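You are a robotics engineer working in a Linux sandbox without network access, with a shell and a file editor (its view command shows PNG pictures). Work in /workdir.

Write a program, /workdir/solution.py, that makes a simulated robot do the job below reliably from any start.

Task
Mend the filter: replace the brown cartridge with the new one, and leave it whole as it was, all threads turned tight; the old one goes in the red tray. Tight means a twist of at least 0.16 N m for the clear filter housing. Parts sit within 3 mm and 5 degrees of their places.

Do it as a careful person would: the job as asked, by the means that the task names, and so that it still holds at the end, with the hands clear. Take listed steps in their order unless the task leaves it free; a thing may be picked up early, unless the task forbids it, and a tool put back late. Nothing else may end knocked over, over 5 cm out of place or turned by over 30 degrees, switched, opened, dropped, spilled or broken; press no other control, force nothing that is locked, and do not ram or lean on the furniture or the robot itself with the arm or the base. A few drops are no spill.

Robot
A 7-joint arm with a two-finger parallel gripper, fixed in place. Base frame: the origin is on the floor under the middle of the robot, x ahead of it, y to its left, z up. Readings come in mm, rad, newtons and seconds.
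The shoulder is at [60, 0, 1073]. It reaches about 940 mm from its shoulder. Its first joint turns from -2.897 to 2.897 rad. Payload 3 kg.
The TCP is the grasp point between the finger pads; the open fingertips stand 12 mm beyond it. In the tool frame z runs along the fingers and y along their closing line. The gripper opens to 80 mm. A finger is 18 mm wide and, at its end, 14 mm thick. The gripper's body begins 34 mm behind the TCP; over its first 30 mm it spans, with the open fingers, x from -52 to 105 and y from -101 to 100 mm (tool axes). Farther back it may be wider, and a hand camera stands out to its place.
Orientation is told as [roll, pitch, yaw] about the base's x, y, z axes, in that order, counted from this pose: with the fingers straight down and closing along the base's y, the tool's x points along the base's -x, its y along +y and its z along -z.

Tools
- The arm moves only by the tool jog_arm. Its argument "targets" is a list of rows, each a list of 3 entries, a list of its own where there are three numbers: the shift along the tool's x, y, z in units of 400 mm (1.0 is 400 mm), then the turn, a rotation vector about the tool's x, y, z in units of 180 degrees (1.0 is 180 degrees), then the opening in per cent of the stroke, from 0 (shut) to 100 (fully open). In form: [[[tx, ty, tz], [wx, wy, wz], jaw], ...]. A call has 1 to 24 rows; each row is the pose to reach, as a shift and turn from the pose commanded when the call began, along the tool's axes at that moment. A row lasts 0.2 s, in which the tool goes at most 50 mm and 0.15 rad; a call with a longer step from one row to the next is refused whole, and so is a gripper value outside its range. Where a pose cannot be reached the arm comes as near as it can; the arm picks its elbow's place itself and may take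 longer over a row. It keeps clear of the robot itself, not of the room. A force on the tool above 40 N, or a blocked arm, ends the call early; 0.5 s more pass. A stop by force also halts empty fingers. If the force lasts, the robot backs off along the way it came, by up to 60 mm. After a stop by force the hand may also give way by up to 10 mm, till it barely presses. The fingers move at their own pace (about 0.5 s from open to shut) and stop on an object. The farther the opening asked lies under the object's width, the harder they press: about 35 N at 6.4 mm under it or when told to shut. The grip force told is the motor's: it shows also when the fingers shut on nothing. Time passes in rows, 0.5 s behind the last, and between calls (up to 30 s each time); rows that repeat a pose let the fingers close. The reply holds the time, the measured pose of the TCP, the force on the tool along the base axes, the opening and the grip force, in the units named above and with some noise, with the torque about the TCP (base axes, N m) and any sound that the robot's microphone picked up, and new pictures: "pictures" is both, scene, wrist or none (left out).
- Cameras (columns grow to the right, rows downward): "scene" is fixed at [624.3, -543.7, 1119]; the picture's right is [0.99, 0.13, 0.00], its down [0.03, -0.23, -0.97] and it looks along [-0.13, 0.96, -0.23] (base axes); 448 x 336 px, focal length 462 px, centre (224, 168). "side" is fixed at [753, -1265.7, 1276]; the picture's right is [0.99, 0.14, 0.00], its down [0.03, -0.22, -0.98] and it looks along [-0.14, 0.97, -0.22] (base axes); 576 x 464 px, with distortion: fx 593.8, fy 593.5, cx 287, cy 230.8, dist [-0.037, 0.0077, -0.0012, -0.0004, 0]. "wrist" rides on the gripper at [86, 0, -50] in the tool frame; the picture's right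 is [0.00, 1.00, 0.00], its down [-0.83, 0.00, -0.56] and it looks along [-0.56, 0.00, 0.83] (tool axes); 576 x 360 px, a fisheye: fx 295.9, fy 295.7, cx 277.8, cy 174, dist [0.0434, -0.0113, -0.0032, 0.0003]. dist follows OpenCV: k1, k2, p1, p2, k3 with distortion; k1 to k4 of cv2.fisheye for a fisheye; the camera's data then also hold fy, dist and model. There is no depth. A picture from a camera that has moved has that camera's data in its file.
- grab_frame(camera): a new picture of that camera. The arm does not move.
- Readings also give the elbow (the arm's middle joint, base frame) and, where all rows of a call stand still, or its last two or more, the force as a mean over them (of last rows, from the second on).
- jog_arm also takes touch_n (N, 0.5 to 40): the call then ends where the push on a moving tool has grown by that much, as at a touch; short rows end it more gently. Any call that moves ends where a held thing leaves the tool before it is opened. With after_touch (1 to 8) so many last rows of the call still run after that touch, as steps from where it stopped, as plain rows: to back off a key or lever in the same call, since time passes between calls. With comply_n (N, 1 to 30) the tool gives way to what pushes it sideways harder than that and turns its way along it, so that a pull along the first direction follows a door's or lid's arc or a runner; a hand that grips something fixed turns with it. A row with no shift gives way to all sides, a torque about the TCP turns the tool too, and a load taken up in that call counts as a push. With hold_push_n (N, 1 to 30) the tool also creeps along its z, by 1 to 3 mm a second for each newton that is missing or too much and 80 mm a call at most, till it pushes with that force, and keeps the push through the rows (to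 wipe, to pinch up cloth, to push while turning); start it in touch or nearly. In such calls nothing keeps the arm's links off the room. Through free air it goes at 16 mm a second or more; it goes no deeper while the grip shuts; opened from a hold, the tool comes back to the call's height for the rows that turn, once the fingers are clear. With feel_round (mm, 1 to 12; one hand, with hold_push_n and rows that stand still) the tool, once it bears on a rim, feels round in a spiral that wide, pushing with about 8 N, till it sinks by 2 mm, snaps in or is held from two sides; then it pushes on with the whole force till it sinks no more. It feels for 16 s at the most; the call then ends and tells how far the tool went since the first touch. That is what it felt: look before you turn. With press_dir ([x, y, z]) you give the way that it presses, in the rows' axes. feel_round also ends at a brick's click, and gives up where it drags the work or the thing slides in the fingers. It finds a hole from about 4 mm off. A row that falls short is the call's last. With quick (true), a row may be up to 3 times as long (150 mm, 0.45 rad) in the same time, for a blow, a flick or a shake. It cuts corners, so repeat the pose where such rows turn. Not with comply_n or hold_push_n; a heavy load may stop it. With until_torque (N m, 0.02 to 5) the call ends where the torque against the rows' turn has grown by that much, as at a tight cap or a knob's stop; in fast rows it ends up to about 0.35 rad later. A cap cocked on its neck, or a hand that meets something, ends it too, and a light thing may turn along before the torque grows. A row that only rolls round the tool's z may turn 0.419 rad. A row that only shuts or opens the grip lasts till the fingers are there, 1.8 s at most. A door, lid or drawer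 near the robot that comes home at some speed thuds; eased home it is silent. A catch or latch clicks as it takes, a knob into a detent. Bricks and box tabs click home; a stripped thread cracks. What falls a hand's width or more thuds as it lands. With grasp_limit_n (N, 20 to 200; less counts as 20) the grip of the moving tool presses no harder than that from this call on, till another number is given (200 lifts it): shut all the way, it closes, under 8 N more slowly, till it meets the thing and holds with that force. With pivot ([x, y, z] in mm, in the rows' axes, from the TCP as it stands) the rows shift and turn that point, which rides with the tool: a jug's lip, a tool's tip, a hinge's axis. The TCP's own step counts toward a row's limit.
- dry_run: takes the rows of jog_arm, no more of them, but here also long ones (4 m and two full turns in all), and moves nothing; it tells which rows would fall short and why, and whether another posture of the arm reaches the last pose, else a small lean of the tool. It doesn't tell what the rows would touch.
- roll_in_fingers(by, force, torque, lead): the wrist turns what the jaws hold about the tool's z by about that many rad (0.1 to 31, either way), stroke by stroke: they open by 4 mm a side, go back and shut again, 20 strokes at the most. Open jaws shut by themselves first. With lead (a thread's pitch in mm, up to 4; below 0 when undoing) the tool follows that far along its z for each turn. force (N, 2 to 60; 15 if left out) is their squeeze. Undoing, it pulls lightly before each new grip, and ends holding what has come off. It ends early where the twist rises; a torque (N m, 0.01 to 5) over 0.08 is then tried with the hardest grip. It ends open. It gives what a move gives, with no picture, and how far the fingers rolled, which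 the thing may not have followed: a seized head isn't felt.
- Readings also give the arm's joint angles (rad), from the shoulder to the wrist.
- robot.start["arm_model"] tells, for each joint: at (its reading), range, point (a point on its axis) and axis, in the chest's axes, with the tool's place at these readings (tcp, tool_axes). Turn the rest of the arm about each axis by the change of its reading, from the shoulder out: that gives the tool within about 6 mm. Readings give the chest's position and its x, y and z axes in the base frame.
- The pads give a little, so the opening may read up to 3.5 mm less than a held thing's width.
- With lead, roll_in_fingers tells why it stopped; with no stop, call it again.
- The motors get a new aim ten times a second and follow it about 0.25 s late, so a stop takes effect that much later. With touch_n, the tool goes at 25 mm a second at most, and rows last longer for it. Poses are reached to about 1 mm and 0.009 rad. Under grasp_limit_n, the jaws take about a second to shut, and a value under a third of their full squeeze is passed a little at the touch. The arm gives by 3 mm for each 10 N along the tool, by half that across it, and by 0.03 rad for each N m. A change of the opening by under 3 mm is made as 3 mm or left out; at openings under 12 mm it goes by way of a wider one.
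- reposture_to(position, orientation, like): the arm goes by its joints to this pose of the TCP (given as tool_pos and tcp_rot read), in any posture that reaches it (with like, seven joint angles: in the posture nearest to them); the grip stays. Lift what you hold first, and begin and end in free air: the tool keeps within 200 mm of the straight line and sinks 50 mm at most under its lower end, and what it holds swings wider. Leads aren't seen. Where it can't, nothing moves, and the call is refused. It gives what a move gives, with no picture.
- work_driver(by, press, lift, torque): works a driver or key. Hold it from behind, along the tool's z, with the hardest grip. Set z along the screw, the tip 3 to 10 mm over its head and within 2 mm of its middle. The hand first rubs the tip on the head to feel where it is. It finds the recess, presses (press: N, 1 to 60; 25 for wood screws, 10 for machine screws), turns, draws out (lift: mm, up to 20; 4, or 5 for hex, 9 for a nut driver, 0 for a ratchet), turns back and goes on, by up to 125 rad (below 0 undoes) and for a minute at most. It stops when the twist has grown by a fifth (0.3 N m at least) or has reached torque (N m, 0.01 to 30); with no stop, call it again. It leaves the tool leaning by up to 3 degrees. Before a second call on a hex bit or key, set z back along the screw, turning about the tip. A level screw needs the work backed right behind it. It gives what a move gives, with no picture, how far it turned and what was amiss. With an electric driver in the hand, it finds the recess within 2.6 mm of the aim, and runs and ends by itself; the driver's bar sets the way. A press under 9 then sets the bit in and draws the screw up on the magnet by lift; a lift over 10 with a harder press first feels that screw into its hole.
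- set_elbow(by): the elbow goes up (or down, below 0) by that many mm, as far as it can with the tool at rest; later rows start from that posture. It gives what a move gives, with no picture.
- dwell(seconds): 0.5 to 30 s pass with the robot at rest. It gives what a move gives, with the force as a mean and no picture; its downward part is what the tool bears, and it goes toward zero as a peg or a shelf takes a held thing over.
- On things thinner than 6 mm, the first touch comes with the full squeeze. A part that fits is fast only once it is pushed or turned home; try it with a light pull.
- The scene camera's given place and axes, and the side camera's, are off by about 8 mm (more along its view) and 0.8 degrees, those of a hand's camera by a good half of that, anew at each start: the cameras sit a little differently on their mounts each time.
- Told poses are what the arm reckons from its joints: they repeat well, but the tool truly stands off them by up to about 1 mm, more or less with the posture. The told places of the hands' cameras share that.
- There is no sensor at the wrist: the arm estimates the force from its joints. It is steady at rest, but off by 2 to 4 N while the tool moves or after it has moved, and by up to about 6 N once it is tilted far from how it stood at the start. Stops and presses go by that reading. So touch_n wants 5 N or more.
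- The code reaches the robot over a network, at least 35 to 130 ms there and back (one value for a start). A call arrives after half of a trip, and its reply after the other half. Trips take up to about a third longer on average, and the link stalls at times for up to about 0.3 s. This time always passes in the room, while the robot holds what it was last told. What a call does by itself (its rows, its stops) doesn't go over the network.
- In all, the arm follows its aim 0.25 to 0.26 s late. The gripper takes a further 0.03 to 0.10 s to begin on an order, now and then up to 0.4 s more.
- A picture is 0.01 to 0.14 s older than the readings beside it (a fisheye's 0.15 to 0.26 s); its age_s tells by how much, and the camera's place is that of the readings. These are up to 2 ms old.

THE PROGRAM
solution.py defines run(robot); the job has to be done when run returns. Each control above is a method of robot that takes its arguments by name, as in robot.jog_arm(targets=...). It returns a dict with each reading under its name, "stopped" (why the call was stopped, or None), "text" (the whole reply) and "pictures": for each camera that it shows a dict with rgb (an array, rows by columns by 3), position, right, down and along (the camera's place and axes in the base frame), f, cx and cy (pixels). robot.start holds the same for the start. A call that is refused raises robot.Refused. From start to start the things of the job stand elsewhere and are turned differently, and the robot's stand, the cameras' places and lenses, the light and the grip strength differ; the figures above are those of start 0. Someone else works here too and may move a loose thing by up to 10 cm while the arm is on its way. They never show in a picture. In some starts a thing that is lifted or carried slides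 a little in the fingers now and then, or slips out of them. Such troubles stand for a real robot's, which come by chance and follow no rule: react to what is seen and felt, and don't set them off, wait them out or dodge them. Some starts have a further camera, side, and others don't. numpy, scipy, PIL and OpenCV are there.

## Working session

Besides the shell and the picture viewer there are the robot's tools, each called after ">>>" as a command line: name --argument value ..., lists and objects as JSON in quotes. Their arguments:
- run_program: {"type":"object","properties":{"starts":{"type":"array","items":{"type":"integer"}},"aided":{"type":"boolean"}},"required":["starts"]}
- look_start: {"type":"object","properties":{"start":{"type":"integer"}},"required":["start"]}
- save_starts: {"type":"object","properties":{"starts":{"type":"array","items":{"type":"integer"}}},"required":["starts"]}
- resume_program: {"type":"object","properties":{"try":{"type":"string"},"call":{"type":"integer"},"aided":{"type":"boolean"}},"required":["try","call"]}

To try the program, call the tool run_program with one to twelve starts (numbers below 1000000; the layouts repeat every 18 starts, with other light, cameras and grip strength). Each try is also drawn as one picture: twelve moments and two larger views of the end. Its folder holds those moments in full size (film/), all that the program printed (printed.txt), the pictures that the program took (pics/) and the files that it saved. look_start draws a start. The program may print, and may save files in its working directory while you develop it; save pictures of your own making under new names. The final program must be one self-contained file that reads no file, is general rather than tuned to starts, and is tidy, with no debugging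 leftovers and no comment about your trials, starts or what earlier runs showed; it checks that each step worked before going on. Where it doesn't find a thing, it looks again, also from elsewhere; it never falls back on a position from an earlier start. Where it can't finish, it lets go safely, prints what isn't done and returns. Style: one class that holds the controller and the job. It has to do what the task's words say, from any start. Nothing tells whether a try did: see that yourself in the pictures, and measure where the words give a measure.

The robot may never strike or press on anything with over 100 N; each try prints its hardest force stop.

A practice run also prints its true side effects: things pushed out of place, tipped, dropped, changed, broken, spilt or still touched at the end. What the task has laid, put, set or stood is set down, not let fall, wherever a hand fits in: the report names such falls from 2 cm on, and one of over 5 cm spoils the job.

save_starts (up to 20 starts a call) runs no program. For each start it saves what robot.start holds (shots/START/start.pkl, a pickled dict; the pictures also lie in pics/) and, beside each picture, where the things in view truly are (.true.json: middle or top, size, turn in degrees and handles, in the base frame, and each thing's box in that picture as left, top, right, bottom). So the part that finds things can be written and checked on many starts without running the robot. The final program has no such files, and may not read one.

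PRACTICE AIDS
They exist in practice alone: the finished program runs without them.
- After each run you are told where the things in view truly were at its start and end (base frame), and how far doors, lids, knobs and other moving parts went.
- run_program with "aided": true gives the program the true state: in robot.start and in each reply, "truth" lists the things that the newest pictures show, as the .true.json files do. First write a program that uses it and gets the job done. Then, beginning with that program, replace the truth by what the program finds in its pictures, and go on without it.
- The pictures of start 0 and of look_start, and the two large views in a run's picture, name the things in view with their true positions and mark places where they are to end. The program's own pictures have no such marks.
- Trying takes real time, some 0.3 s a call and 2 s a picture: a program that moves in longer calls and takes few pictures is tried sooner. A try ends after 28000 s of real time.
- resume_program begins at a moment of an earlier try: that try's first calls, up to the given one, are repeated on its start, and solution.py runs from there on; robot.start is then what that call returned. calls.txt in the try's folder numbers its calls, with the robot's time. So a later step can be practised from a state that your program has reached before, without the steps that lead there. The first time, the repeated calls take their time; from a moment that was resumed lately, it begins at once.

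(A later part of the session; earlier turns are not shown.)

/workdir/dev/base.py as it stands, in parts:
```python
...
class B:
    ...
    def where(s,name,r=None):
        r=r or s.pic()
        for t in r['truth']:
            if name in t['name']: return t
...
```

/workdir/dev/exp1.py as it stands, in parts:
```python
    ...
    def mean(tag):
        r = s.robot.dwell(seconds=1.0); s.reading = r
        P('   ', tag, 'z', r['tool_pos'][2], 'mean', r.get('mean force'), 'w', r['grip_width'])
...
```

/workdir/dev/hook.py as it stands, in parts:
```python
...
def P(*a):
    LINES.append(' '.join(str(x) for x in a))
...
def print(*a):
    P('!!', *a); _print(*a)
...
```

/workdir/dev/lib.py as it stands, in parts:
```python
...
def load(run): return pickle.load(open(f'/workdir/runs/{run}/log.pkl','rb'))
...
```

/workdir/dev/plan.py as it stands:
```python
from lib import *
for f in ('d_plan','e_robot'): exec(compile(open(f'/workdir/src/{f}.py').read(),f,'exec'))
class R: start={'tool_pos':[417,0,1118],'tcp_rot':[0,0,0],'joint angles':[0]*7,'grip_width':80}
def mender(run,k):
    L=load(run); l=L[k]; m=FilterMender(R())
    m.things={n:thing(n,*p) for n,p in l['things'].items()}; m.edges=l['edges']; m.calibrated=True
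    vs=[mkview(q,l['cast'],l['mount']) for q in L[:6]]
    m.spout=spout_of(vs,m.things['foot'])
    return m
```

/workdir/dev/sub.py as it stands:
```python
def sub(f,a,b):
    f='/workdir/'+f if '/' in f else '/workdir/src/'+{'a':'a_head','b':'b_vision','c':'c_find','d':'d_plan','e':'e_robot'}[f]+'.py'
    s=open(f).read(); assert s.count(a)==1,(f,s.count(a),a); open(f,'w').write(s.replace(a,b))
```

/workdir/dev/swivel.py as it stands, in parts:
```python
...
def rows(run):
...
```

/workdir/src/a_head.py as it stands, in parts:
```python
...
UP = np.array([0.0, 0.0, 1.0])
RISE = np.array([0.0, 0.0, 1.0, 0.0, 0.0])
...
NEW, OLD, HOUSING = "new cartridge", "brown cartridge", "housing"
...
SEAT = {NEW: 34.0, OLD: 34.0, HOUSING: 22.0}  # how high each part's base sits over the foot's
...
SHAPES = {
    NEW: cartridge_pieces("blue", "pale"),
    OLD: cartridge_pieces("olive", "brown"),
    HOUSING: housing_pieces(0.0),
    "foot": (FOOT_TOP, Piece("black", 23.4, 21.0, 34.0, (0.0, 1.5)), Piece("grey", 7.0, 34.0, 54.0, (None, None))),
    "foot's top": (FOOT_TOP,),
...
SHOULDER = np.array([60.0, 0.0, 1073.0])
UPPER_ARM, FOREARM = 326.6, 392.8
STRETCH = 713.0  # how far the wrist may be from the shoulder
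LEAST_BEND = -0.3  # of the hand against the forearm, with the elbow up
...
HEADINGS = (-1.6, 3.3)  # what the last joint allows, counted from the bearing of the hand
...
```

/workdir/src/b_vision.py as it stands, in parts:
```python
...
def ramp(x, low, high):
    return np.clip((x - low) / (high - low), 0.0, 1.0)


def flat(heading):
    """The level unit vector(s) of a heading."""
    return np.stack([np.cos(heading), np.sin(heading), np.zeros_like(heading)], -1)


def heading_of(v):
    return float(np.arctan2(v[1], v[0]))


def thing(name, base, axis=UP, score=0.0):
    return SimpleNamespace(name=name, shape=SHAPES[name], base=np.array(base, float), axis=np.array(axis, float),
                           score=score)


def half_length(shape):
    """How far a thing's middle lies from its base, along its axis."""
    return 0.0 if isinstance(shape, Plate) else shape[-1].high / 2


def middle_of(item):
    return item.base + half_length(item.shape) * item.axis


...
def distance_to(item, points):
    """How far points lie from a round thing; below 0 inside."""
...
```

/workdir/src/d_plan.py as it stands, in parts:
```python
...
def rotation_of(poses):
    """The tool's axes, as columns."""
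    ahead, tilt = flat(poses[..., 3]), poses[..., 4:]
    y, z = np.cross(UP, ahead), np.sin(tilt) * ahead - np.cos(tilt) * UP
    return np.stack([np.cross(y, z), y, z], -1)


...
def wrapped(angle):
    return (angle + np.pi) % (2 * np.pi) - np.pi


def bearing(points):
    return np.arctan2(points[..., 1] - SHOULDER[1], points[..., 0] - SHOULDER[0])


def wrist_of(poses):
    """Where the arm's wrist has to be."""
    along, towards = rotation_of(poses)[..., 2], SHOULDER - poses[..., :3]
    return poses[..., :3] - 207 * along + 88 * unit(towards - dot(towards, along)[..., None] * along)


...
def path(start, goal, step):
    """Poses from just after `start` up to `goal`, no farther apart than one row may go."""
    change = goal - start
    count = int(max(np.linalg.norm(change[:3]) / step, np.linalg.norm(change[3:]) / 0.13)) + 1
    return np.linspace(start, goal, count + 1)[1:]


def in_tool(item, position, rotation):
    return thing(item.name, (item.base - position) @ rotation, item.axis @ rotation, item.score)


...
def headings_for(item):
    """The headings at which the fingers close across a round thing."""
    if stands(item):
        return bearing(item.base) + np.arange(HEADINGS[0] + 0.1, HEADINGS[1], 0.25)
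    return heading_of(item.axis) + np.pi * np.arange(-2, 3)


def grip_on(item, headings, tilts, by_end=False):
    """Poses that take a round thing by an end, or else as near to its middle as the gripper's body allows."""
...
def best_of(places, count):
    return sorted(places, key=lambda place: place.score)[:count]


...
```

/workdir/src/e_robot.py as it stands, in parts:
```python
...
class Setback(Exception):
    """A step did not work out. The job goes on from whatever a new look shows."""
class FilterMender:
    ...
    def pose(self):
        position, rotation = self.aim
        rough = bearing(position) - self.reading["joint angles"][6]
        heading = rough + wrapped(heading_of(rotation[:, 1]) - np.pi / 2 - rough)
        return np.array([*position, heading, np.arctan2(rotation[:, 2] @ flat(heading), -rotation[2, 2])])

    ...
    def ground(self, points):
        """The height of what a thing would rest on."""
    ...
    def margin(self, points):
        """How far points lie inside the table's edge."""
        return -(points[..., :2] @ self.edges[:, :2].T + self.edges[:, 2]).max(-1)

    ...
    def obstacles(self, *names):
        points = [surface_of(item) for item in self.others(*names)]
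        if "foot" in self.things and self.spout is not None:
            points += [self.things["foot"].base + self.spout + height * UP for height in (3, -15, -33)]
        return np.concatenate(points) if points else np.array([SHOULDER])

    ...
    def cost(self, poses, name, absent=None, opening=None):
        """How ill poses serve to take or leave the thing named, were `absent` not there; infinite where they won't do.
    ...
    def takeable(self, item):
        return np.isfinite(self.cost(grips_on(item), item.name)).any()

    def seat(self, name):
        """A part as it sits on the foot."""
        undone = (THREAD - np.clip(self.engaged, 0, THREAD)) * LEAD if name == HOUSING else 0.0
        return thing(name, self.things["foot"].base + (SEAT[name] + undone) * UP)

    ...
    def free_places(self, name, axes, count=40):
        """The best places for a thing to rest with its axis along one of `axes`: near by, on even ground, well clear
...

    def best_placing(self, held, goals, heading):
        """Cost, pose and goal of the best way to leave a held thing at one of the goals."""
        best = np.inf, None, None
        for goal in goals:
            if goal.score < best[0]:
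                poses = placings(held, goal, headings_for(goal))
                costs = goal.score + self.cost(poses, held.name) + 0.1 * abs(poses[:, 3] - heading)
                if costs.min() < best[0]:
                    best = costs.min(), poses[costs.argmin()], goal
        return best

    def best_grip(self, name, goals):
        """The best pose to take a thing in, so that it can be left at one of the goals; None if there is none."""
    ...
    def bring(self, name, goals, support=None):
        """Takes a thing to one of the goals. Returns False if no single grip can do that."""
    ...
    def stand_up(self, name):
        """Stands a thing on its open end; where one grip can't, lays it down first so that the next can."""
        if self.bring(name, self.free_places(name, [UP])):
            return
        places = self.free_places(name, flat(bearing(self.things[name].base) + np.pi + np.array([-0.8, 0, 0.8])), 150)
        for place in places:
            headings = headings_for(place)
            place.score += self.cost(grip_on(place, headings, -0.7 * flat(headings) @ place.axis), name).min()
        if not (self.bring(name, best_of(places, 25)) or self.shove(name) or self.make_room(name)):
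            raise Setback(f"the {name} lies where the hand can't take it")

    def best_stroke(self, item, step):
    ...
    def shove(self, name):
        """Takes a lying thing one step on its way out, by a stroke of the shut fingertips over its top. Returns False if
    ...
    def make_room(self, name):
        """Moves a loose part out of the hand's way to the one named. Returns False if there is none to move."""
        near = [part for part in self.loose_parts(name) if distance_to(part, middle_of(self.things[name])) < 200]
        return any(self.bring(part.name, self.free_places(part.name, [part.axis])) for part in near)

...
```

```bash
cd /workdir/dev && cat > bendfit2.py <<'E'
from swivel import *
X=[]
for d in sorted(glob.glob('/workdir/runs/0*_start*/trace.txt')):
    run=d.split('/')[3]
    if int(run[:3])<28 or run in('036_start23','036_start25','043_start230'): continue
    last=None
    for n,p,Rm,q,s,l in rows(run):
        if l: continue
        h=heading_of(Rm[:,1])-np.pi/2; pose=np.array([*p,h,np.arctan2(Rm[:,2]@flat(h),-Rm[2,2])])
        if last is not None and abs(pose-last)[:3].max()<10 and abs(pose[4]-last[4])<.05: continue
        last=pose
        w=wrist_of(pose); st=np.linalg.norm(w-SHOULDER); tw=h-bearing(w)
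        at=np.arccos(min((st**2+FOREARM**2-UPPER_ARM**2)/(2*st*FOREARM),1))
        b=np.arccos((SHOULDER[2]-w[2])/st)-at-0.21-np.arctan(np.tan(pose[4])*np.cos(tw))
        X.append((b,pose[4]*np.sin(tw),q[4],q[5],s))
X=np.array(X)
for lo,hi in ((-1,-.3),(-.3,-.15),(-.15,0),(0,.05),(.05,.1),(.1,.15),(.15,.2),(.2,.3),(.3,.4),(.4,.6),(.6,1),(1,2)):
    m=(X[:,0]>=lo)&(X[:,0]<hi)
    if m.any():
        r=X[m,3]*np.cos(X[m,2])-X[m,0]
        print(lo,hi,m.sum(),'resid %.2f±%.2f min %.2f'%(r.mean(),r.std(),r.min()),'|q5| max %.2f med %.2f'%(abs(X[m,2]).max(),np.median(abs(X[m,2]))),'q6 min %.2f'%X[m,3].min())
m=(X[:,0]<.2)&(X[:,0]>-.1); print(X[m][np.argsort(X[m,0])].round(2))
E
python3 bendfit2.py; cat lib.py; python3 - <<'E'
import pickle,numpy as np
s=pickle.load(open('/workdir/shots/0/start.pkl','rb'))
print(s['arm_model'])
E
```

```text
-1 -0.3 67 resid 0.33±0.22 min -0.65 |q5| max 2.74 med 2.29 q6 min -0.53
-0.3 -0.15 23 resid 0.19±0.13 min -0.22 |q5| max 1.96 med 1.41 q6 min -0.04
-0.15 0 81 resid 0.07±0.10 min -0.21 |q5| max 1.91 med 1.01 q6 min -0.11
0 0.05 42 resid 0.07±0.09 min -0.26 |q5| max 1.80 med 0.77 q6 min 0.04
0.05 0.1 22 resid 0.08±0.16 min -0.27 |q5| max 2.86 med 0.76 q6 min -0.57
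0.1 0.15 19 resid 0.04±0.02 min 0.02 |q5| max 1.23 med 1.04 q6 min 0.15
0.15 0.2 36 resid 0.04±0.07 min -0.05 |q5| max 2.85 med 0.70 q6 min -0.57
0.2 0.3 55 resid 0.02±0.04 min -0.06 |q5| max 1.15 med 0.75 q6 min 0.24
0.3 0.4 158 resid -0.01±0.04 min -0.29 |q5| max 1.50 med 0.30 q6 min 0.31
0.4 0.6 825 resid -0.01±0.04 min -0.32 |q5| max 1.47 med 0.48 q6 min 0.41
0.6 1 2165 resid -0.03±0.06 min -0.76 |q5| max 1.45 med 0.18 q6 min 0.60
1 2 1775 resid -0.02±0.06 min -0.76 |q5| max 1.41 med 0.08 q6 min 1.00
[[-0.1  -0.23 -0.08 -0.06  0.36]
 [-0.1  -0.84 -1.7   0.96 -0.27]
 [-0.09 -0.66 -1.82  0.96 -0.5 ]
 [-0.09 -0.63 -1.61  0.73 -0.24]
 [-0.08 -0.59 -1.65  0.67 -0.26]
 [-0.08 -0.14 -1.43  0.19 -0.41]
 [-0.08 -0.23 -0.07 -0.04  0.4 ]
 [-0.08 -0.66 -1.82  0.97 -0.52]
 [-0.08 -0.31 -0.47 -0.04  0.29]
 [-0.08 -0.66 -1.8   0.96 -0.49]
 [-0.08 -0.32 -1.39  0.23 -0.05]
 [-0.07 -0.3  -1.35  0.18 -0.01]
 [-0.07  0.68 -0.91  0.23 -1.16]
 [-0.07 -0.31 -1.36  0.21 -0.03]
 [-0.07 -0.37 -0.09 -0.01  0.48]
 [-0.07 -0.31 -1.36  0.22 -0.04]
 [-0.06 -0.32 -1.36  0.23 -0.04]
 [-0.06 -0.89 -0.5   0.26  0.79]
 [-0.06 -0.42 -0.58  0.07  0.4 ]
 [-0.06 -0.79 -1.67  0.93 -0.29]
 [-0.06 -0.64 -1.58  0.73 -0.22]
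 [-0.05 -0.7  -1.45  0.63 -0.03]
 [-0.05 -0.42 -0.59  0.09  0.38]
 [-0.05 -0.37 -0.1   0.02  0.48]
 [-0.05 -0.57 -1.73  0.8  -0.44]
 [-0.05 -0.14 -1.37  0.22 -0.42]
 [-0.04 -0.71 -1.63  0.82 -0.25]
 [-0.04 -0.7  -1.69  0.87 -0.33]
 [-0.04 -0.35 -1.15  0.23 -0.03]
 [-0.04  0.62 -0.47  0.12 -0.86]
 [-0.04 -0.9  -0.73  0.34  0.65]
 [-0.04 -0.58 -0.56  0.14  0.51]
 [-0.04 -0.28 -1.01  0.09  0.08]
 [-0.03 -0.6   0.07  0.11  0.76]
 [-0.03 -0.28 -1.12  0.14  0.02]
 [-0.03 -0.57 -1.7   0.8  -0.43]
 [-0.03  0.61  0.45  0.12 -0.56]
 [-0.03 -0.27 -1.05  0.11  0.05]
 [-0.03 -0.28 -1.26  0.23 -0.09]
 [-0.03 -0.27 -1.11  0.15  0.01]
 [-0.03  0.62 -0.46  0.12 -0.85]
 [-0.03 -0.79 -1.64  0.93 -0.29]
 [-0.03 -0.24 -0.07  0.01  0.38]
 [-0.02  0.58  0.74  0.19 -0.42]
 [-0.02 -0.5  -1.2   0.33  0.08]
 [-0.02 -0.58 -0.69  0.18  0.44]
 [-0.02 -0.59 -0.7   0.18  0.43]
 [-0.02 -0.27 -1.25  0.22 -0.09]
 [-0.02 -0.28 -1.23  0.21 -0.07]
 [-0.02 -0.28 -1.25  0.24 -0.09]
 [-0.02  0.58  0.82  0.22 -0.37]
 [-0.02  0.61  0.47  0.13 -0.54]
 [-0.02  0.58  0.28  0.12 -0.61]
 [-0.02 -0.56  0.08  0.11  0.71]
 [-0.02 -0.57 -1.59  0.68 -0.3 ]
 [-0.02 -0.71 -1.59  0.81 -0.24]
 [-0.01 -0.43 -0.18  0.11  0.58]
 [-0.01 -0.28 -1.08  0.15  0.01]
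 [-0.01  0.6   0.27  0.14 -0.63]
 [-0.01 -0.23 -0.07  0.02  0.38]
 [-0.01  0.18  0.42  0.02 -0.12]
 [-0.01 -0.7  -1.41  0.64 -0.04]
 [-0.   -0.58 -0.56  0.17  0.48]
 [ 0.    0.58  0.29  0.14 -0.59]
 [ 0.    0.58  0.78  0.23 -0.36]
 [ 0.   -0.35 -1.12  0.26 -0.06]
 [ 0.   -0.71 -1.64  0.88 -0.33]
 [ 0.01 -0.57 -0.75  0.22  0.38]
 [ 0.01 -0.33 -1.17  0.25 -0.03]
 [ 0.01 -0.71 -1.58  0.83 -0.25]
 [ 0.01  0.61  0.48  0.15 -0.52]
 [ 0.01  0.18  0.42  0.04 -0.11]
 [ 0.01 -0.24 -0.09  0.04  0.34]
 [ 0.01  0.58  0.74  0.22 -0.38]
 [ 0.01 -0.9  -0.27  0.27  0.86]
 [ 0.01 -0.57 -1.55  0.69 -0.3 ]
 [ 0.01 -0.14 -1.31  0.26 -0.52]
 [ 0.01  0.62 -0.45  0.16 -0.85]
 [ 0.02 -0.57  0.07  0.13  0.71]
 [ 0.02 -0.41 -0.55  0.15  0.33]
 [ 0.02 -0.3  -1.16  0.26 -0.06]
 [ 0.02 -0.44 -0.2   0.13  0.52]
 [ 0.02 -0.7  -1.38  0.65 -0.05]
 [ 0.02 -0.71 -1.62  0.88 -0.33]
 [ 0.02 -0.58 -1.64  0.8  -0.42]
 [ 0.02 -0.71 -1.8   1.05 -0.56]
 [ 0.03 -0.71 -1.55  0.82 -0.25]
 [ 0.03 -0.79 -1.58  0.92 -0.27]
 [ 0.03 -0.57 -0.75  0.24  0.35]
 [ 0.03 -0.59 -0.56  0.2   0.45]
 [ 0.03 -0.71 -1.54  0.81 -0.23]
 [ 0.03 -0.06 -1.06  0.2  -0.28]
 [ 0.03  0.06 -0.4   0.05 -0.17]
 [ 0.04 -0.5  -1.4   0.56 -0.2 ]
 [ 0.04 -0.61  0.05  0.16  0.73]
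 [ 0.04 -0.45 -0.76  0.23  0.22]
 [ 0.04 -0.24 -0.11  0.07  0.28]
 [ 0.04  0.59  0.72  0.25 -0.36]
 [ 0.05  0.58  0.8   0.27 -0.32]
 [ 0.05  0.61  0.29  0.19 -0.58]
 [ 0.05  0.58  0.28  0.18 -0.57]
 [ 0.05 -0.57  0.06  0.16  0.68]
 [ 0.05 -0.71 -1.52  0.82 -0.23]
 [ 0.05 -0.15 -1.3   0.3  -0.53]
 [ 0.05 -0.14 -1.3   0.29 -0.58]
 [ 0.05 -0.36 -0.09  0.12  0.46]
 [ 0.05 -0.32 -1.3   0.4  -0.27]
 [ 0.05  0.61  0.46  0.19 -0.5 ]
 [ 0.05 -0.39 -0.78  0.22  0.15]
 [ 0.06 -0.57 -1.49  0.69 -0.29]
 [ 0.06 -0.61  0.04  0.18  0.72]
 [ 0.07  0.61  0.3   0.2  -0.57]
 [ 0.07 -0.15 -1.22  0.32 -0.45]
 [ 0.07 -0.71 -1.76  1.07 -0.55]
 [ 0.07 -0.54  2.86 -0.57  0.5 ]
 [ 0.07 -0.23 -0.07  0.11  0.36]
 [ 0.07 -0.57 -0.74  0.28  0.32]
 [ 0.08 -0.54  2.85 -0.56  0.49]
 [ 0.08 -0.5  -1.39  0.62 -0.24]
 [ 0.08  0.02 -0.06  0.08 -0.05]
 [ 0.08 -0.45 -0.75  0.27  0.19]
 [ 0.09 -0.39 -0.76  0.25  0.13]
 [ 0.09 -0.72 -1.74  1.07 -0.55]
 [ 0.09  0.01 -1.09  0.27 -0.58]
 [ 0.1  -0.39 -0.76  0.26  0.12]
 [ 0.1   0.02 -0.06  0.1  -0.05]
 [ 0.1  -0.39 -0.67  0.24  0.17]
 [ 0.1  -0.25 -0.83  0.23 -0.01]
 [ 0.11  0.28 -0.94  0.27 -0.68]
 [ 0.11 -0.25 -0.81  0.22 -0.01]
 [ 0.11 -0.32 -1.22  0.43 -0.28]
 [ 0.12 -0.31 -1.23  0.44 -0.31]
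 [ 0.12 -0.24 -0.74  0.21  0.01]
 [ 0.12  0.19  0.38  0.15 -0.08]
 [ 0.12 -0.44 -1.09  0.37  0.03]
 [ 0.12 -0.43 -1.04  0.34  0.07]
 [ 0.13 -0.43 -1.1   0.39  0.01]
 [ 0.13 -0.43 -1.1   0.39  0.01]
 [ 0.13 -0.44 -1.09  0.38  0.03]
 [ 0.13  0.01 -1.06  0.31 -0.62]
 [ 0.14 -0.43 -1.1   0.4   0.  ]
 [ 0.14  0.01 -1.05  0.31 -0.57]
 [ 0.14 -0.4  -0.5   0.27  0.25]
 [ 0.14 -0.08 -0.77  0.24 -0.23]
 [ 0.15 -0.39 -0.66  0.29  0.13]
 [ 0.15 -0.16 -0.82  0.26 -0.16]
 [ 0.15 -0.14 -1.2   0.36 -0.68]
 [ 0.15  0.   -0.28  0.16 -0.1 ]
 [ 0.16 -0.14 -1.    0.34 -0.34]
 [ 0.16 -0.4  -0.5   0.28  0.24]
 [ 0.16 -0.15 -1.18  0.4  -0.54]
 [ 0.16 -0.35 -0.99  0.38 -0.19]
 [ 0.16 -0.41 -1.02  0.39 -0.02]
 [ 0.16 -0.14 -1.18  0.36 -0.72]
 [ 0.16 -0.59 -0.68  0.35  0.3 ]
 [ 0.16 -0.15 -1.21  0.37 -0.71]
 [ 0.16 -0.12  0.37  0.19  0.3 ]
 [ 0.17 -0.32 -1.01  0.4  -0.12]
 [ 0.17 -0.45 -0.22  0.24  0.42]
 [ 0.17 -0.11  0.1   0.17  0.16]
 [ 0.17 -0.32 -0.98  0.37 -0.1 ]
 [ 0.17 -0.32 -1.    0.39 -0.12]
 [ 0.17 -0.12 -0.28  0.19  0.02]
 [ 0.17 -0.31 -1.09  0.44 -0.2 ]
 [ 0.17 -0.39 -0.71  0.32  0.08]
 [ 0.17 -0.11 -0.54  0.22 -0.09]
 [ 0.17 -0.11  0.08  0.18  0.16]
 [ 0.17 -0.32  2.85 -0.57  0.23]
 [ 0.17 -0.12 -0.35  0.2  -0.01]
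 [ 0.17 -0.11 -0.34  0.19 -0.01]
 [ 0.17 -0.14 -1.18  0.37 -0.77]
 [ 0.18 -0.31 -1.19  0.47 -0.35]
 [ 0.18 -0.44 -0.16  0.28  0.51]
 [ 0.18 -0.23 -0.06  0.22  0.34]
 [ 0.19 -0.12  0.36  0.21  0.31]
 [ 0.19 -0.44 -0.17  0.29  0.5 ]
 [ 0.19  0.01 -1.03  0.36 -0.65]
 [ 0.19 -0.24 -0.06  0.23  0.35]
 [ 0.2  -0.15 -1.22  0.43 -0.65]
 [ 0.2  -0.35 -0.07  0.26  0.44]
 [ 0.2  -0.33 -0.77  0.34 -0.03]
 [ 0.2   0.03 -0.06  0.2  -0.08]]
import pickle,glob,os,sys,time
import numpy as np, cv2
for f in ('a_head','b_vision','c_find'): exec(compile(open(f'/workdir/src/{f}.py').read(),f,'exec'))
DOWN=np.diag([-1.,1.,-1.])
np.set_printoptions(precision=2,suppress=True,linewidth=200)
def load(run): return pickle.load(open(f'/workdir/runs/{run}/log.pkl','rb'))
def tr(L,name):
    for l in L[::-1]:
        for t in l.get('truth',[]):
            if name in t['name'] and 'centre' in t: return t
def mkview(l,cast=(0,0),mount=None):
    v=view_of(l['pictures']['wrist'],cast,mount); a=l.get('arm',l)
    mask_hand(v,np.array(a['tool_pos']),Rotation.from_euler('xyz',a['tcp_rot']).as_matrix()@DOWN,a['grip_width']); return v
def draw(v,items,k=2,box=None,g=0.7,mask=True):
    im=(255*(np.clip(v.rgb,0,255)/255)**g)[:,:,::-1].astype(np.uint8).copy()
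    if mask: im[v.usable<0.5]=im[v.usable<0.5]//2+np.array([60,0,60],np.uint8)
    im=cv2.resize(im,None,fx=k,fy=k,interpolation=cv2.INTER_CUBIC)
    for it in items:
        others=[o for o in items if o is not it and not isinstance(o.shape,Plate)]
        for c,P,N,D in outline(it.shape,it.base[None],it.axis[None],v.eye,10):
            ok=(D[0]>0)&in_sight(v,P[0],others)
            for q in project(v,P[0][ok]):
                cv2.circle(im,tuple(int(x) for x in np.round(((q+.5)*k-.5)*8)),8,(0,255,0),-1,cv2.LINE_AA,3)
    if box: im=im[int(box[1]*k):int(box[3]*k),int(box[0]*k):int(box[2]*k)]
    return im
import json
TT=json.load(open('/workdir/dev/truth.json'))
def true(s):
    T=TT[str(s%18)]; H=T['clear filter housing']; u=flat(np.radians(H['yaw'])); v=np.cross(UP,u); f=np.array([*H['centre'][:2],738.])
    return SimpleNamespace(u=u,v=v,foot=f,mat=f+5*v,tray=np.array([*T['red tray'].get('top',T['red tray'].get('centre'))[:2],768.]),new=T.get('new cartridge'))
{'at': [-0.18727, -0.60406, -0.02077, 2.52514, -0.01152, 1.22016, -0.19949], 'range': [[-2.86234, 2.86234], [-1.72788, 1.72788], [-2.86234, 2.86234], [0.10472, 3.03687], [-2.86234, 2.86234], [-0.57596, 3.12414], [-3.64774, 2.07694]], 'point': [[60.0, 0.0, 0.0], [60.0, 0.0, 0.0], [-116.3, 33.4, 260.1], [-50.0, 19.1, 306.9], [331.1, -59.2, 252.6], [331.1, -59.2, 252.6], [417.4, -76.6, 145.6]], 'axis': [[0.0, 0.0, 1.0], [0.1861, 0.9825, 0.0], [-0.558, 0.1057, 0.8231], [0.2028, 0.9791, 0.0118], [0.9205, -0.1865, -0.3433], [0.199, 0.98, 0.001], [0.0004, 0.0009, -1.0]], 'slides': [False, False, False, False, False, False, False], 'tcp': [417.4, -76.5, 45.6], 'tool_axes': [[-1.0, 0.0009, -0.0004], [0.0009, 1.0, 0.0009], [0.0004, 0.0009, -1.0]]}
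```

```bash
cd /workdir/dev && cat mc2.py; cat sub.py; cat p4.py; cp -r ../src /tmp/src_before_bend
```

```text
# which parts lying behind the mat can be got back? (planning only)
from plan import *
LAY=pickle.load(open('layouts.pkl','rb')); rng=np.random.default_rng(1)
tot=np.zeros(3,int)
for k,l in LAY.items():
    line=[]
    for j in range(8):
        name=(HOUSING,NEW)[j%2]
        m=FilterMender(R()); m.things={n:thing(n,*p) for n,p in l['things'].items() if n not in SEAT}; m.edges=l['edges']; m.spout=l['spout']
        if name==HOUSING: m.things[NEW]=m.seat(NEW)
        F=m.things['foot'].base; r=SHAPES[name][0].radius; h=half_length(SHAPES[name])
        for _ in range(500):
            ax=flat(heading_of(l['u'])+rng.normal()*0.2); p=F+l['u']*rng.uniform(-240,-30)+l['v']*rng.uniform(100,l['lv']+10); p[2]=730+r
            it=thing(name,p-h*ax,ax); lf=m.things['leaflet']; n=unit(np.cross(UP,lf.axis)); n*=np.sign(n@l['v'])
            if distance_to(it,m.obstacles(name)).min()>0 and ((ends_of(it)-lf.base)@n).max()<-97-r/2 and beyond(m.things['mat'],ends_of(it)).min()>0.6*r: break
        m.things[name]=it; res='X'
        for n_ in range(12):
            it=m.things[name]
            if m.takeable(it): res=str(n_); break
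            st=m.way_out(it)
            if st is None: break
            st=m.best_stroke(it,st)[0]; m.things[name]=m.shifted(it,st) or thing(name,it.base+st,it.axis)
        rr=np.linalg.norm((p-SHOULDER)[:2])
        line.append('%s%3.0f:%s'%(name[0],rr,res+('' if res!='X' else str(n_)))); tot[0 if res=='0' else 2 if res=='X' else 1]+=1
    print(k,' '.join(line),flush=True)
print(tot)
def sub(f,a,b):
    f='/workdir/'+f if '/' in f else '/workdir/src/'+{'a':'a_head','b':'b_vision','c':'c_find','d':'d_plan','e':'e_robot'}[f]+'.py'
    s=open(f).read(); assert s.count(a)==1,(f,s.count(a),a); open(f,'w').write(s.replace(a,b))
from plan import *
import sys,glob,re
def last(run,name):
    L=load(run); ks=[k for k,l in enumerate(L) if name in l['things']]; return mender(run,ks[-1])
for run,name in (('031_start201',HOUSING),('031_start203',HOUSING),('031_start207',HOUSING),('031_start153',NEW)):
    m=last(run,name); it=m.things[name]; F=m.things['foot'].base; u=m.things['mat'].axis; u=u*np.sign(u@(m.things['tray'].base-F)); v=np.cross(UP,u)
    lf=m.things['leaflet']; uv=lambda p:np.array([(p-F)@u,(p-F)@v]).round()
    print(run,'thing',uv(middle_of(it)),'axis',np.array([it.axis@u,it.axis@v,it.axis[2]]).round(2),'r',np.linalg.norm((middle_of(it)-SHOULDER)[:2]).round(),'leaflet',uv(lf.base),lf.base[2].round(),np.array([lf.axis@u,lf.axis@v]).round(2),'gap',distance_to(it,surface_of(lf)).min().round())
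    pr=presses_on(it); s=np.maximum(strain(pr),strain(pr+80*RISE)); ok=np.isfinite(s)
    print('  presses',[(round(p[3]-bearing(p),1),p[4],round(c)) for p,c in zip(pr[ok].round(2).tolist() and pr[ok],m.clearance(pr[ok],0,but=(name,)))] if ok.any() else None)
    ac=unit(np.cross(UP,it.axis)); ac*=-np.sign(ac@v)
    for d in range(0,200,24):
        th=thing(name,it.base+d*ac,it.axis); g=grips_on(th); s=np.maximum(strain(g),strain(g+80*RISE)); ok=np.isfinite(s)
        print('   ',d,uv(middle_of(th)),'reachable',ok.sum(),'best clearance',m.clearance(g[ok],OPENING[name],but=(name,)).max().round() if ok.any() else None,'room',distance_to(th,m.obstacles(name)).min().round())
```

```bash
cd /workdir/dev && cat > mc3.py <<'E'
# lying / upside-down parts anywhere on the table: how many grips does it take to stand them up? (planning only)
from plan import *
from multiprocessing import Pool
LAY=pickle.load(open('layouts.pkl','rb'))
def sim(m,name):
    out=[]
    for n in range(4):
        it=m.things[name]
        if it.axis[2]>0.97: return out
        goals=m.free_places(name,[UP]); grip=m.best_grip(name,goals)
        if grip is None:
            goals=m.lay_places(name); grip=m.best_grip(name,goals)
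        if grip is None: return out+[None]
        held=in_tool(it,grip[:3],rotation_of(grip)); c,pose,goal=m.best_placing(held,goals,grip[3])
        out.append((grip,pose)); m.things[name]=thing(name,goal.base,goal.axis)
    return out+[None]
if not hasattr(FilterMender,'lay_places'):
    def lay_places(self,name):
        places = self.free_places(name, flat(bearing(self.things[name].base) + np.pi + np.array([-0.8, 0, 0.8])), 150)
        for place in places:
            headings = headings_for(place)
            place.score += self.cost(grip_on(place, headings, -0.7 * flat(headings) @ place.axis), name).min()
        return best_of(places,25)
    FilterMender.lay_places=lay_places
def one(k):
    l=LAY[k]; rng=np.random.default_rng(k); line=[]; res=[]
    for j in range(6):
        name=(HOUSING,NEW)[j%2]
        m=FilterMender(R()); m.things={n:thing(n,*p) for n,p in l['things'].items() if n not in SEAT}; m.edges=l['edges']; m.spout=l['spout']
        if name==HOUSING: m.things[NEW]=m.seat(NEW)
        F=m.things['foot'].base; r=SHAPES[name][0].radius; h=half_length(SHAPES[name])
        for _ in range(500):
            ax=flat(rng.uniform(-3.2,3.2)); p=F+l['u']*rng.uniform(-330,100)+l['v']*rng.uniform(-180,100); p[2]=m.ground(p)+r
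            it=thing(name,p-h*ax,ax)
            if distance_to(it,m.obstacles(name)).min()>5 and m.margin(p)>20: break
        m.things[name]=it; tk=m.takeable(it); o=sim(m,name)
        s='-' if not tk else 'X%d'%(len(o)-1) if o[-1] is None else str(len(o)); res.append(s)
        line.append('%s%3.0f/%4.1f:%-2s'%(name[0],np.linalg.norm((p-SHOULDER)[:2]),wrapped(heading_of(-ax)-bearing(p)),s))
    return '%2d '%k+' '.join(line),res
if __name__=='__main__':
    import collections
    with Pool(os.cpu_count()) as P: r=P.map(one,list(LAY))
    for x in r: print(x[0])
    print(collections.Counter(sum([x[1] for x in r],[])))
E
nproc; time OMP_NUM_THREADS=1 python3 mc3.py
```

```text
2
 0 h448/ 2.9:1  n430/-0.9:1  h664/-2.0:1  n430/ 0.9:2  h701/ 3.0:2  n462/-2.9:1 
 1 h643/ 2.8:2  n688/-1.1:1  h721/-1.9:2  n667/ 1.5:2  h694/ 1.9:1  n782/ 0.3:2 
 2 h766/ 0.6:2  n656/-0.1:2  h563/-3.0:2  n653/ 1.3:2  h603/-3.1:1  n761/ 2.4:- 
 3 h756/-0.5:1  n671/ 2.6:2  h745/ 2.0:2  n667/-0.2:1  h710/-1.2:1  n617/-1.1:2 
 4 h704/-1.3:1  n717/-2.4:2  h460/-1.2:1  n575/ 2.1:2  h520/-1.4:1  n686/ 2.4:- 
 5 h638/ 0.5:2  n557/ 1.2:1  h620/-1.9:1  n681/ 3.1:2  h493/ 1.1:2  n538/-2.6:2 
 6 h622/ 2.2:2  n705/ 3.1:2  h798/-0.5:1  n646/-2.7:2  h676/-2.0:1  n684/-0.5:1 
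 7 h698/ 0.3:2  n542/ 1.7:2  h581/ 0.5:1  n485/-3.0:2  h439/-0.0:2  n486/ 1.8:1 
 8 h614/ 1.7:2  n669/ 1.9:2  h825/ 0.1:1  n758/ 1.6:1  h663/-0.1:2  n714/-1.0:1 
 9 h675/-1.9:1  n477/-1.5:1  h505/ 1.7:2  n698/-2.4:2  h495/ 2.8:2  n552/-2.6:1 
10 h763/-1.4:1  n534/-0.2:1  h753/-1.6:1  n530/ 0.0:2  h784/-2.0:2  n603/ 2.0:2 
11 h709/-0.3:1  n845/-1.1:1  h853/-0.8:1  n702/ 2.8:2  h621/ 2.9:2  n807/-2.1:- 
12 h622/ 0.9:2  n661/-0.0:2  h871/ 3.1:2  n798/-2.1:2  h723/-0.5:1  n839/ 1.9:- 
13 h860/ 0.6:2  n859/ 2.8:2  h805/-1.0:1  n799/-0.4:1  h601/ 1.7:2  n638/-2.0:2 
14 h654/-1.2:1  n472/-2.5:1  h650/ 2.9:2  n592/-0.3:1  h548/-2.5:1  n494/-1.2:1 
15 h461/-0.6:1  n557/-2.7:1  h452/ 3.1:1  n492/-1.6:2  h692/-1.4:1  n660/ 2.7:2 
16 h457/ 2.5:2  n424/ 1.3:1  h435/-1.4:1  n649/-2.3:1  h463/-0.8:1  n707/ 1.4:1 
17 h759/-2.0:2  n706/ 1.2:2  h760/-1.0:1  n652/-1.1:1  h821/ 0.3:2  n765/ 2.2:2 
Counter({'2': 53, '1': 51, '-': 4})
real	0m58.208s
user	1m53.906s
sys	0m0.212s
```

```bash
cd /workdir/dev && python3 - <<'E'
from sub import sub
sub('a','''UPPER_ARM, FOREARM = 326.6, 392.8
''','''UPPER_ARM, FOREARM, KINK = 326.6, 392.8, 0.21  # KINK: of the forearm against the line from elbow to wrist
''')
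sub('a','''LEAST_BEND = -0.3  # of the hand against the forearm, with the elbow up
''','''LEAST_BEND = 0.1  # of the hand against the forearm: a wrist that passes its dead centre may jam on the way back
''')
sub('d','''def strain(poses):
    """How awkward poses are for the arm; infinite where it can't take them."""
    wrist = wrist_of(poses)
    stretch, twist = np.linalg.norm(wrist - SHOULDER, axis=-1), poses[..., 3] - bearing(wrist)
    tilt, outward = abs(poses[..., 4]), poses[..., 4] * np.cos(twist)
    at_wrist = np.arccos(np.minimum((stretch ** 2 + FOREARM ** 2 - UPPER_ARM ** 2) / (2 * stretch * FOREARM), 1))
    bend = np.arccos((SHOULDER[2] - wrist[..., 2]) / stretch) - at_wrist - outward
    slack = np.hypot(np.maximum(bend - LEAST_BEND, 0), tilt * np.sin(twist))
    possible = (stretch < STRETCH) & (twist > HEADINGS[0]) & (twist < HEADINGS[1]) & (tilt < 1.05) & (slack > 0.15)
    cost = 2.2 * ramp(stretch, STRETCH - 33, STRETCH) + 3 * ramp(slack, 0.7, 0.15) ** 2 + 0.05 * abs(twist)
    return np.where(possible, cost + tilt + 2 * np.maximum(-outward, 0), np.inf)


def within_reach(poses, stretch=STRETCH + 1):
    """The poses, drawn towards the robot as far as the arm's length calls for."""
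    poses = poses.copy()
    for _ in range(4):
        wrist = wrist_of(poses)
        excess = np.maximum(np.linalg.norm(wrist - SHOULDER, axis=-1, keepdims=True) - stretch, 0)
        poses[..., :3] -= excess * flat(bearing(wrist))
    return poses
''','''def posture(poses):
    """With the elbow up: the wrist's distance from the shoulder, the hand's heading counted from the wrist's bearing,
    and how far the hand is bent down from the forearm."""
    wrist = wrist_of(poses)
    stretch, twist = np.linalg.norm(wrist - SHOULDER, axis=-1), poses[..., 3] - bearing(wrist)
    at_wrist = np.arccos(np.minimum((stretch ** 2 + FOREARM ** 2 - UPPER_ARM ** 2) / (2 * stretch * FOREARM), 1))
    outward = np.arctan(np.tan(poses[..., 4]) * np.cos(twist))
    return stretch, twist, np.arccos((SHOULDER[2] - wrist[..., 2]) / stretch) - at_wrist - KINK - outward


def strain(poses):
    """How awkward poses are for the arm; infinite where it can't take them."""
    (stretch, twist, bend), tilt = posture(poses), poses[..., 4]
    possible = (stretch < STRETCH) & (twist > HEADINGS[0]) & (twist < HEADINGS[1]) & (abs(tilt) < 1.05) & (bend > LEAST_BEND)
    cost = 2.2 * ramp(stretch, STRETCH - 33, STRETCH) + 0.5 * ramp(bend, 3 * LEAST_BEND, LEAST_BEND) + 0.05 * abs(twist)
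    return np.where(possible, cost + abs(tilt) + 2 * np.maximum(-tilt * np.cos(twist), 0), np.inf)


def within_reach(poses, longest=STRETCH + 1):
    """The poses, drawn in and tilted towards the robot as far as the arm's length and its wrist call for."""
    poses = poses.copy()
    for _ in range(5):
        stretch, twist, bend = posture(poses)
        poses[..., :3] -= np.maximum(stretch - longest, 0)[..., None] * flat(poses[..., 3] - twist)
        poses[..., 4] -= 0.6 * np.maximum(LEAST_BEND - 0.02 - bend, 0) * np.cos(twist)
    return poses
''')
E
time OMP_NUM_THREADS=1 python3 mc3.py
```

```text
 0 h448/ 2.9:1  n430/-0.9:2  h664/-2.0:1  n430/ 0.9:2  h701/ 3.0:2  n462/-2.9:1 
 1 h643/ 2.8:2  n688/-1.1:1  h721/-1.9:2  n667/ 1.5:2  h694/ 1.9:1  n782/ 0.3:2 
 2 h766/ 0.6:2  n656/-0.1:2  h563/-3.0:2  n653/ 1.3:2  h603/-3.1:1  n761/ 2.4:- 
 3 h756/-0.5:2  n671/ 2.6:2  h745/ 2.0:2  n667/-0.2:2  h710/-1.2:1  n617/-1.1:2 
 4 h704/-1.3:1  n717/-2.4:2  h460/-1.2:1  n575/ 2.1:2  h520/-1.4:1  n686/ 2.4:- 
 5 h638/ 0.5:2  n557/ 1.2:1  h620/-1.9:1  n681/ 3.1:2  h493/ 1.1:2  n538/-2.6:2 
 6 h622/ 2.2:2  n705/ 3.1:2  h798/-0.5:2  n646/-2.7:2  h676/-2.0:1  n684/-0.5:2 
 7 h698/ 0.3:2  n542/ 1.7:2  h581/ 0.5:2  n485/-3.0:2  h439/-0.0:2  n486/ 1.8:1 
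 8 h614/ 1.7:2  n669/ 1.9:2  h825/ 0.1:2  n758/ 1.6:1  h663/-0.1:2  n714/-1.0:1 
 9 h675/-1.9:1  n477/-1.5:1  h505/ 1.7:2  n698/-2.4:2  h495/ 2.8:2  n552/-2.6:1 
10 h763/-1.4:1  n534/-0.2:2  h753/-1.6:1  n530/ 0.0:2  h784/-2.0:2  n603/ 2.0:2 
11 h709/-0.3:2  n845/-1.1:1  h853/-0.8:1  n702/ 2.8:2  h621/ 2.9:2  n807/-2.1:- 
12 h622/ 0.9:2  n661/-0.0:2  h871/ 3.1:2  n798/-2.1:2  h723/-0.5:2  n839/ 1.9:- 
13 h860/ 0.6:2  n859/ 2.8:2  h805/-1.0:1  n799/-0.4:2  h601/ 1.7:2  n638/-2.0:2 
14 h654/-1.2:1  n472/-2.5:1  h650/ 2.9:2  n592/-0.3:2  h548/-2.5:1  n494/-1.2:2 
15 h461/-0.6:2  n557/-2.7:1  h452/ 3.1:1  n492/-1.6:2  h692/-1.4:1  n660/ 2.7:2 
16 h457/ 2.5:2  n424/ 1.3:1  h435/-1.4:1  n649/-2.3:1  h463/-0.8:2  n707/ 1.4:1 
17 h759/-2.0:2  n706/ 1.2:2  h760/-1.0:1  n652/-1.1:1  h821/ 0.3:2  n765/ 2.2:2 
Counter({'2': 68, '1': 36, '-': 4})
real	0m55.751s
user	1m47.107s
sys	0m0.229s
```

```bash
cd /workdir/dev && python3 - <<'E'
from sub import sub
sub('e','''        if self.bring(name, self.free_places(name, [UP])):
            return
        places = self.free_places(name, flat(bearing(self.things[name].base) + np.pi + np.array([-0.8, 0, 0.8])), 150)
        for place in places:
            headings = headings_for(place)
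            place.score += self.cost(grip_on(place, headings, -0.7 * flat(headings) @ place.axis), name).min()
        if not (self.bring(name, best_of(places, 25)) or self.shove(name) or self.make_room(name)):
            raise Setback(f"the {name} lies where the hand can't take it")
''','''        if not (self.bring(name, self.free_places(name, [UP])) or self.bring(name, self.lay_places(name))
                or self.shove(name) or self.make_room(name)):
            raise Setback(f"the {name} lies where the hand can't take it")
''')
sub('e','''    def best_placing(self, held, goals, heading):
''','''    def lay_places(self, name):
        """The best places to lay a thing so that one grip can then stand it up."""
        places = self.free_places(name, -flat(bearing(self.things[name].base) + np.array([-1.5, -1.1, 1.3])), 150)
        for place in places:
            headings = headings_for(place)
            place.score += self.cost(grip_on(place, headings, -0.7 * flat(headings) @ place.axis), name).min()
        return best_of(places, 25)

    def best_placing(self, held, goals, heading):
''')
E
cat > p7.py <<'E'
from mc3 import *
def d(p):
    s,t,b=posture(p); return '%s st%3.0f tw%5.2f tilt%5.2f bend%5.2f'%(p[:3].round(),s,t,p[4],b)
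for run in ('043_start222','043_start225','043_start229','043_start230','038_start211','036_start24','031_start207'):
    L=load(run); m=mender(run,7); it=m.things[NEW]; print(run,middle_of(it),it.axis)
    for o in sim(m,NEW):
        if o is None: print('  NONE'); continue
        w=path(o[0],o[1],12)+26*RISE; w2=within_reach(w)
        print('  ',d(o[0]),'->',d(o[1]),'min bend %.2f -> %.2f'%(posture(w)[2].min(),posture(w2)[2].min()),'step %.3f'%np.linalg.norm(np.diff(w2[:,3:],axis=0),axis=1).max())
E
python3 p7.py; time OMP_NUM_THREADS=1 python3 mc3.py | tail -1
```

```text
043_start222 [237.07 519.73 750.24] [-0.71 -0.7   0.02]
   [237. 520. 753.] st475 tw-0.46 tilt 0.00 bend 0.37 -> [324. 660. 762.] st629 tw-1.09 tilt 0.02 bend 0.73 min bend 0.44 -> 0.44 step 0.048
   [292. 656. 762.] st586 tw 1.84 tilt-0.80 bend 0.25 -> [361. 660. 822.] st615 tw-1.43 tilt 0.77 bend 0.57 min bend 0.25 -> 0.25 step 0.128
043_start225 [512.37 668.81 750.06] [ 0.7   0.71 -0.01]
   [490. 646. 754.] st671 tw-0.20 tilt 0.15 bend 0.69 -> [411. 620. 762.] st646 tw 2.02 tilt 0.16 bend 0.86 min bend 0.67 -> 0.67 step 0.124
   [348. 627. 762.] st595 tw 1.70 tilt-0.80 bend 0.42 -> [416. 624. 822.] st609 tw-1.44 tilt 0.77 bend 0.56 min bend 0.25 -> 0.25 step 0.128
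043_start229 [357.62 556.13 749.7 ] [-0.79 -0.61  0.02]
   [358. 556. 753.] st554 tw-0.42 tilt 0.00 bend 0.54 -> [500. 605. 760.] st666 tw-1.00 tilt 0.02 bend 0.84 min bend 0.59 -> 0.59 step 0.055
   [473. 606. 760.] st614 tw 2.00 tilt-0.60 bend 0.34 -> [477. 585. 816.] st613 tw-1.47 tilt 0.97 bend 0.51 min bend -0.01 -> 0.08 step 0.152
043_start230 [546.48 140.68 750.88] [-1.   -0.01  0.01]
   [546. 141. 754.] st433 tw-0.27 tilt 0.00 bend 0.29 -> [686. 134. 761.] st562 tw-1.46 tilt 0.01 bend 0.57 min bend 0.36 -> 0.36 step 0.104
   [676. 164. 761.] st578 tw 1.41 tilt-0.80 bend 0.69 -> [704.  97. 821.] st544 tw-1.46 tilt 0.77 bend 0.43 min bend 0.15 -> 0.15 step 0.126
038_start211 [357.58 556.49 748.84] [-0.79 -0.61  0.02]
   [358. 556. 752.] st555 tw-0.42 tilt 0.00 bend 0.54 -> [500. 604. 761.] st666 tw-1.00 tilt 0.02 bend 0.84 min bend 0.59 -> 0.59 step 0.055
   [472. 605. 761.] st613 tw 2.00 tilt-0.60 bend 0.34 -> [477. 585. 817.] st612 tw-1.47 tilt 0.97 bend 0.50 min bend -0.01 -> 0.08 step 0.153
036_start24 [239.23 518.6  750.3 ] [-0.71 -0.7   0.02]
   [239. 519. 753.] st474 tw-0.46 tilt 0.00 bend 0.37 -> [325. 658. 761.] st629 tw-1.09 tilt 0.02 bend 0.72 min bend 0.44 -> 0.44 step 0.048
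   [294. 655. 761.] st585 tw 1.84 tilt-0.80 bend 0.25 -> [362. 659. 821.] st615 tw-1.43 tilt 0.77 bend 0.57 min bend 0.25 -> 0.25 step 0.128
031_start207 [512.92 670.28 749.99] [ 0.7   0.71 -0.01]
   [491. 648. 753.] st673 tw-0.20 tilt 0.15 bend 0.69 -> [411. 621. 762.] st647 tw 2.01 tilt 0.16 bend 0.87 min bend 0.67 -> 0.67 step 0.125
   [348. 628. 762.] st595 tw 1.70 tilt-0.80 bend 0.42 -> [416. 625. 822.] st610 tw-1.44 tilt 0.77 bend 0.56 min bend 0.25 -> 0.25 step 0.128
Counter({'2': 68, '1': 36, '-': 4})
real	0m58.063s
user	1m51.006s
sys	0m0.186s
```

```bash
cd /workdir/dev && cat > p8.py <<'E'
from plan import *
rng=np.random.default_rng(0)
N=200000
b=rng.uniform(-.8,.8,N); r=rng.uniform(330,900,N)
P=np.c_[60+r*np.cos(b),r*np.sin(b),rng.uniform(750,1100,N),b+rng.uniform(-1.6,3.3,N),rng.uniform(-1,1,N)]
P=P[np.isfinite(strain(P))]; print(len(P))
def path(start, goal, step,ang):
    change = goal - start
    count = int(max(np.linalg.norm(change[:3]) / step, np.linalg.norm(change[3:]) / ang)) + 1
    return np.linspace(start, goal, count + 1)
for ang in (.13,.11,.1,.09):
  for step in (12,36):
    X=[]
    for i in range(0,8000,2):
        w=within_reach(path(P[i],P[i+1],step,ang)); Rr=Rotation.from_matrix(rotation_of(w))
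        X.append(((Rr[:-1].inv()*Rr[1:]).magnitude().max(),np.linalg.norm(np.diff(w[:,:3],axis=0),axis=1).max(),abs(within_reach(w)-w)[:,4].max(),posture(w)[2].min()))
    X=np.array(X); print(ang,step,'max',X.max(0).round(3).tolist(),'p99',np.percentile(X,99,axis=0).round(3).tolist(),'min bend',np.percentile(X[:,3],[0,1,5]))
E
python3 p8.py
```

```text
128490
0.13 12 max [0.242, 17.571, 0.138, 1.82] p99 [0.134, 11.998, 0.028, 1.44] min bend [-0.09  0.05  0.08]
0.13 36 max [0.329, 35.997, 0.135, 1.82] p99 [0.167, 35.928, 0.026, 1.44] min bend [-0.09  0.05  0.08]
0.11 12 max [0.242, 15.852, 0.138, 1.82] p99 [0.124, 11.998, 0.029, 1.44] min bend [-0.09  0.05  0.08]
0.11 36 max [0.3, 35.997, 0.136, 1.82] p99 [0.146, 35.923, 0.028, 1.44] min bend [-0.09  0.05  0.08]
0.1 12 max [0.229, 15.852, 0.138, 1.82] p99 [0.116, 11.998, 0.029, 1.44] min bend [-0.09  0.05  0.08]
0.1 36 max [0.278, 35.997, 0.136, 1.82] p99 [0.136, 35.92, 0.028, 1.44] min bend [-0.09  0.05  0.08]
0.09 12 max [0.21, 15.852, 0.138, 1.82] p99 [0.109, 11.998, 0.029, 1.44] min bend [-0.09  0.05  0.08]
0.09 36 max [0.256, 35.997, 0.138, 1.82] p99 [0.127, 35.898, 0.029, 1.44] min bend [-0.09  0.05  0.08]
```

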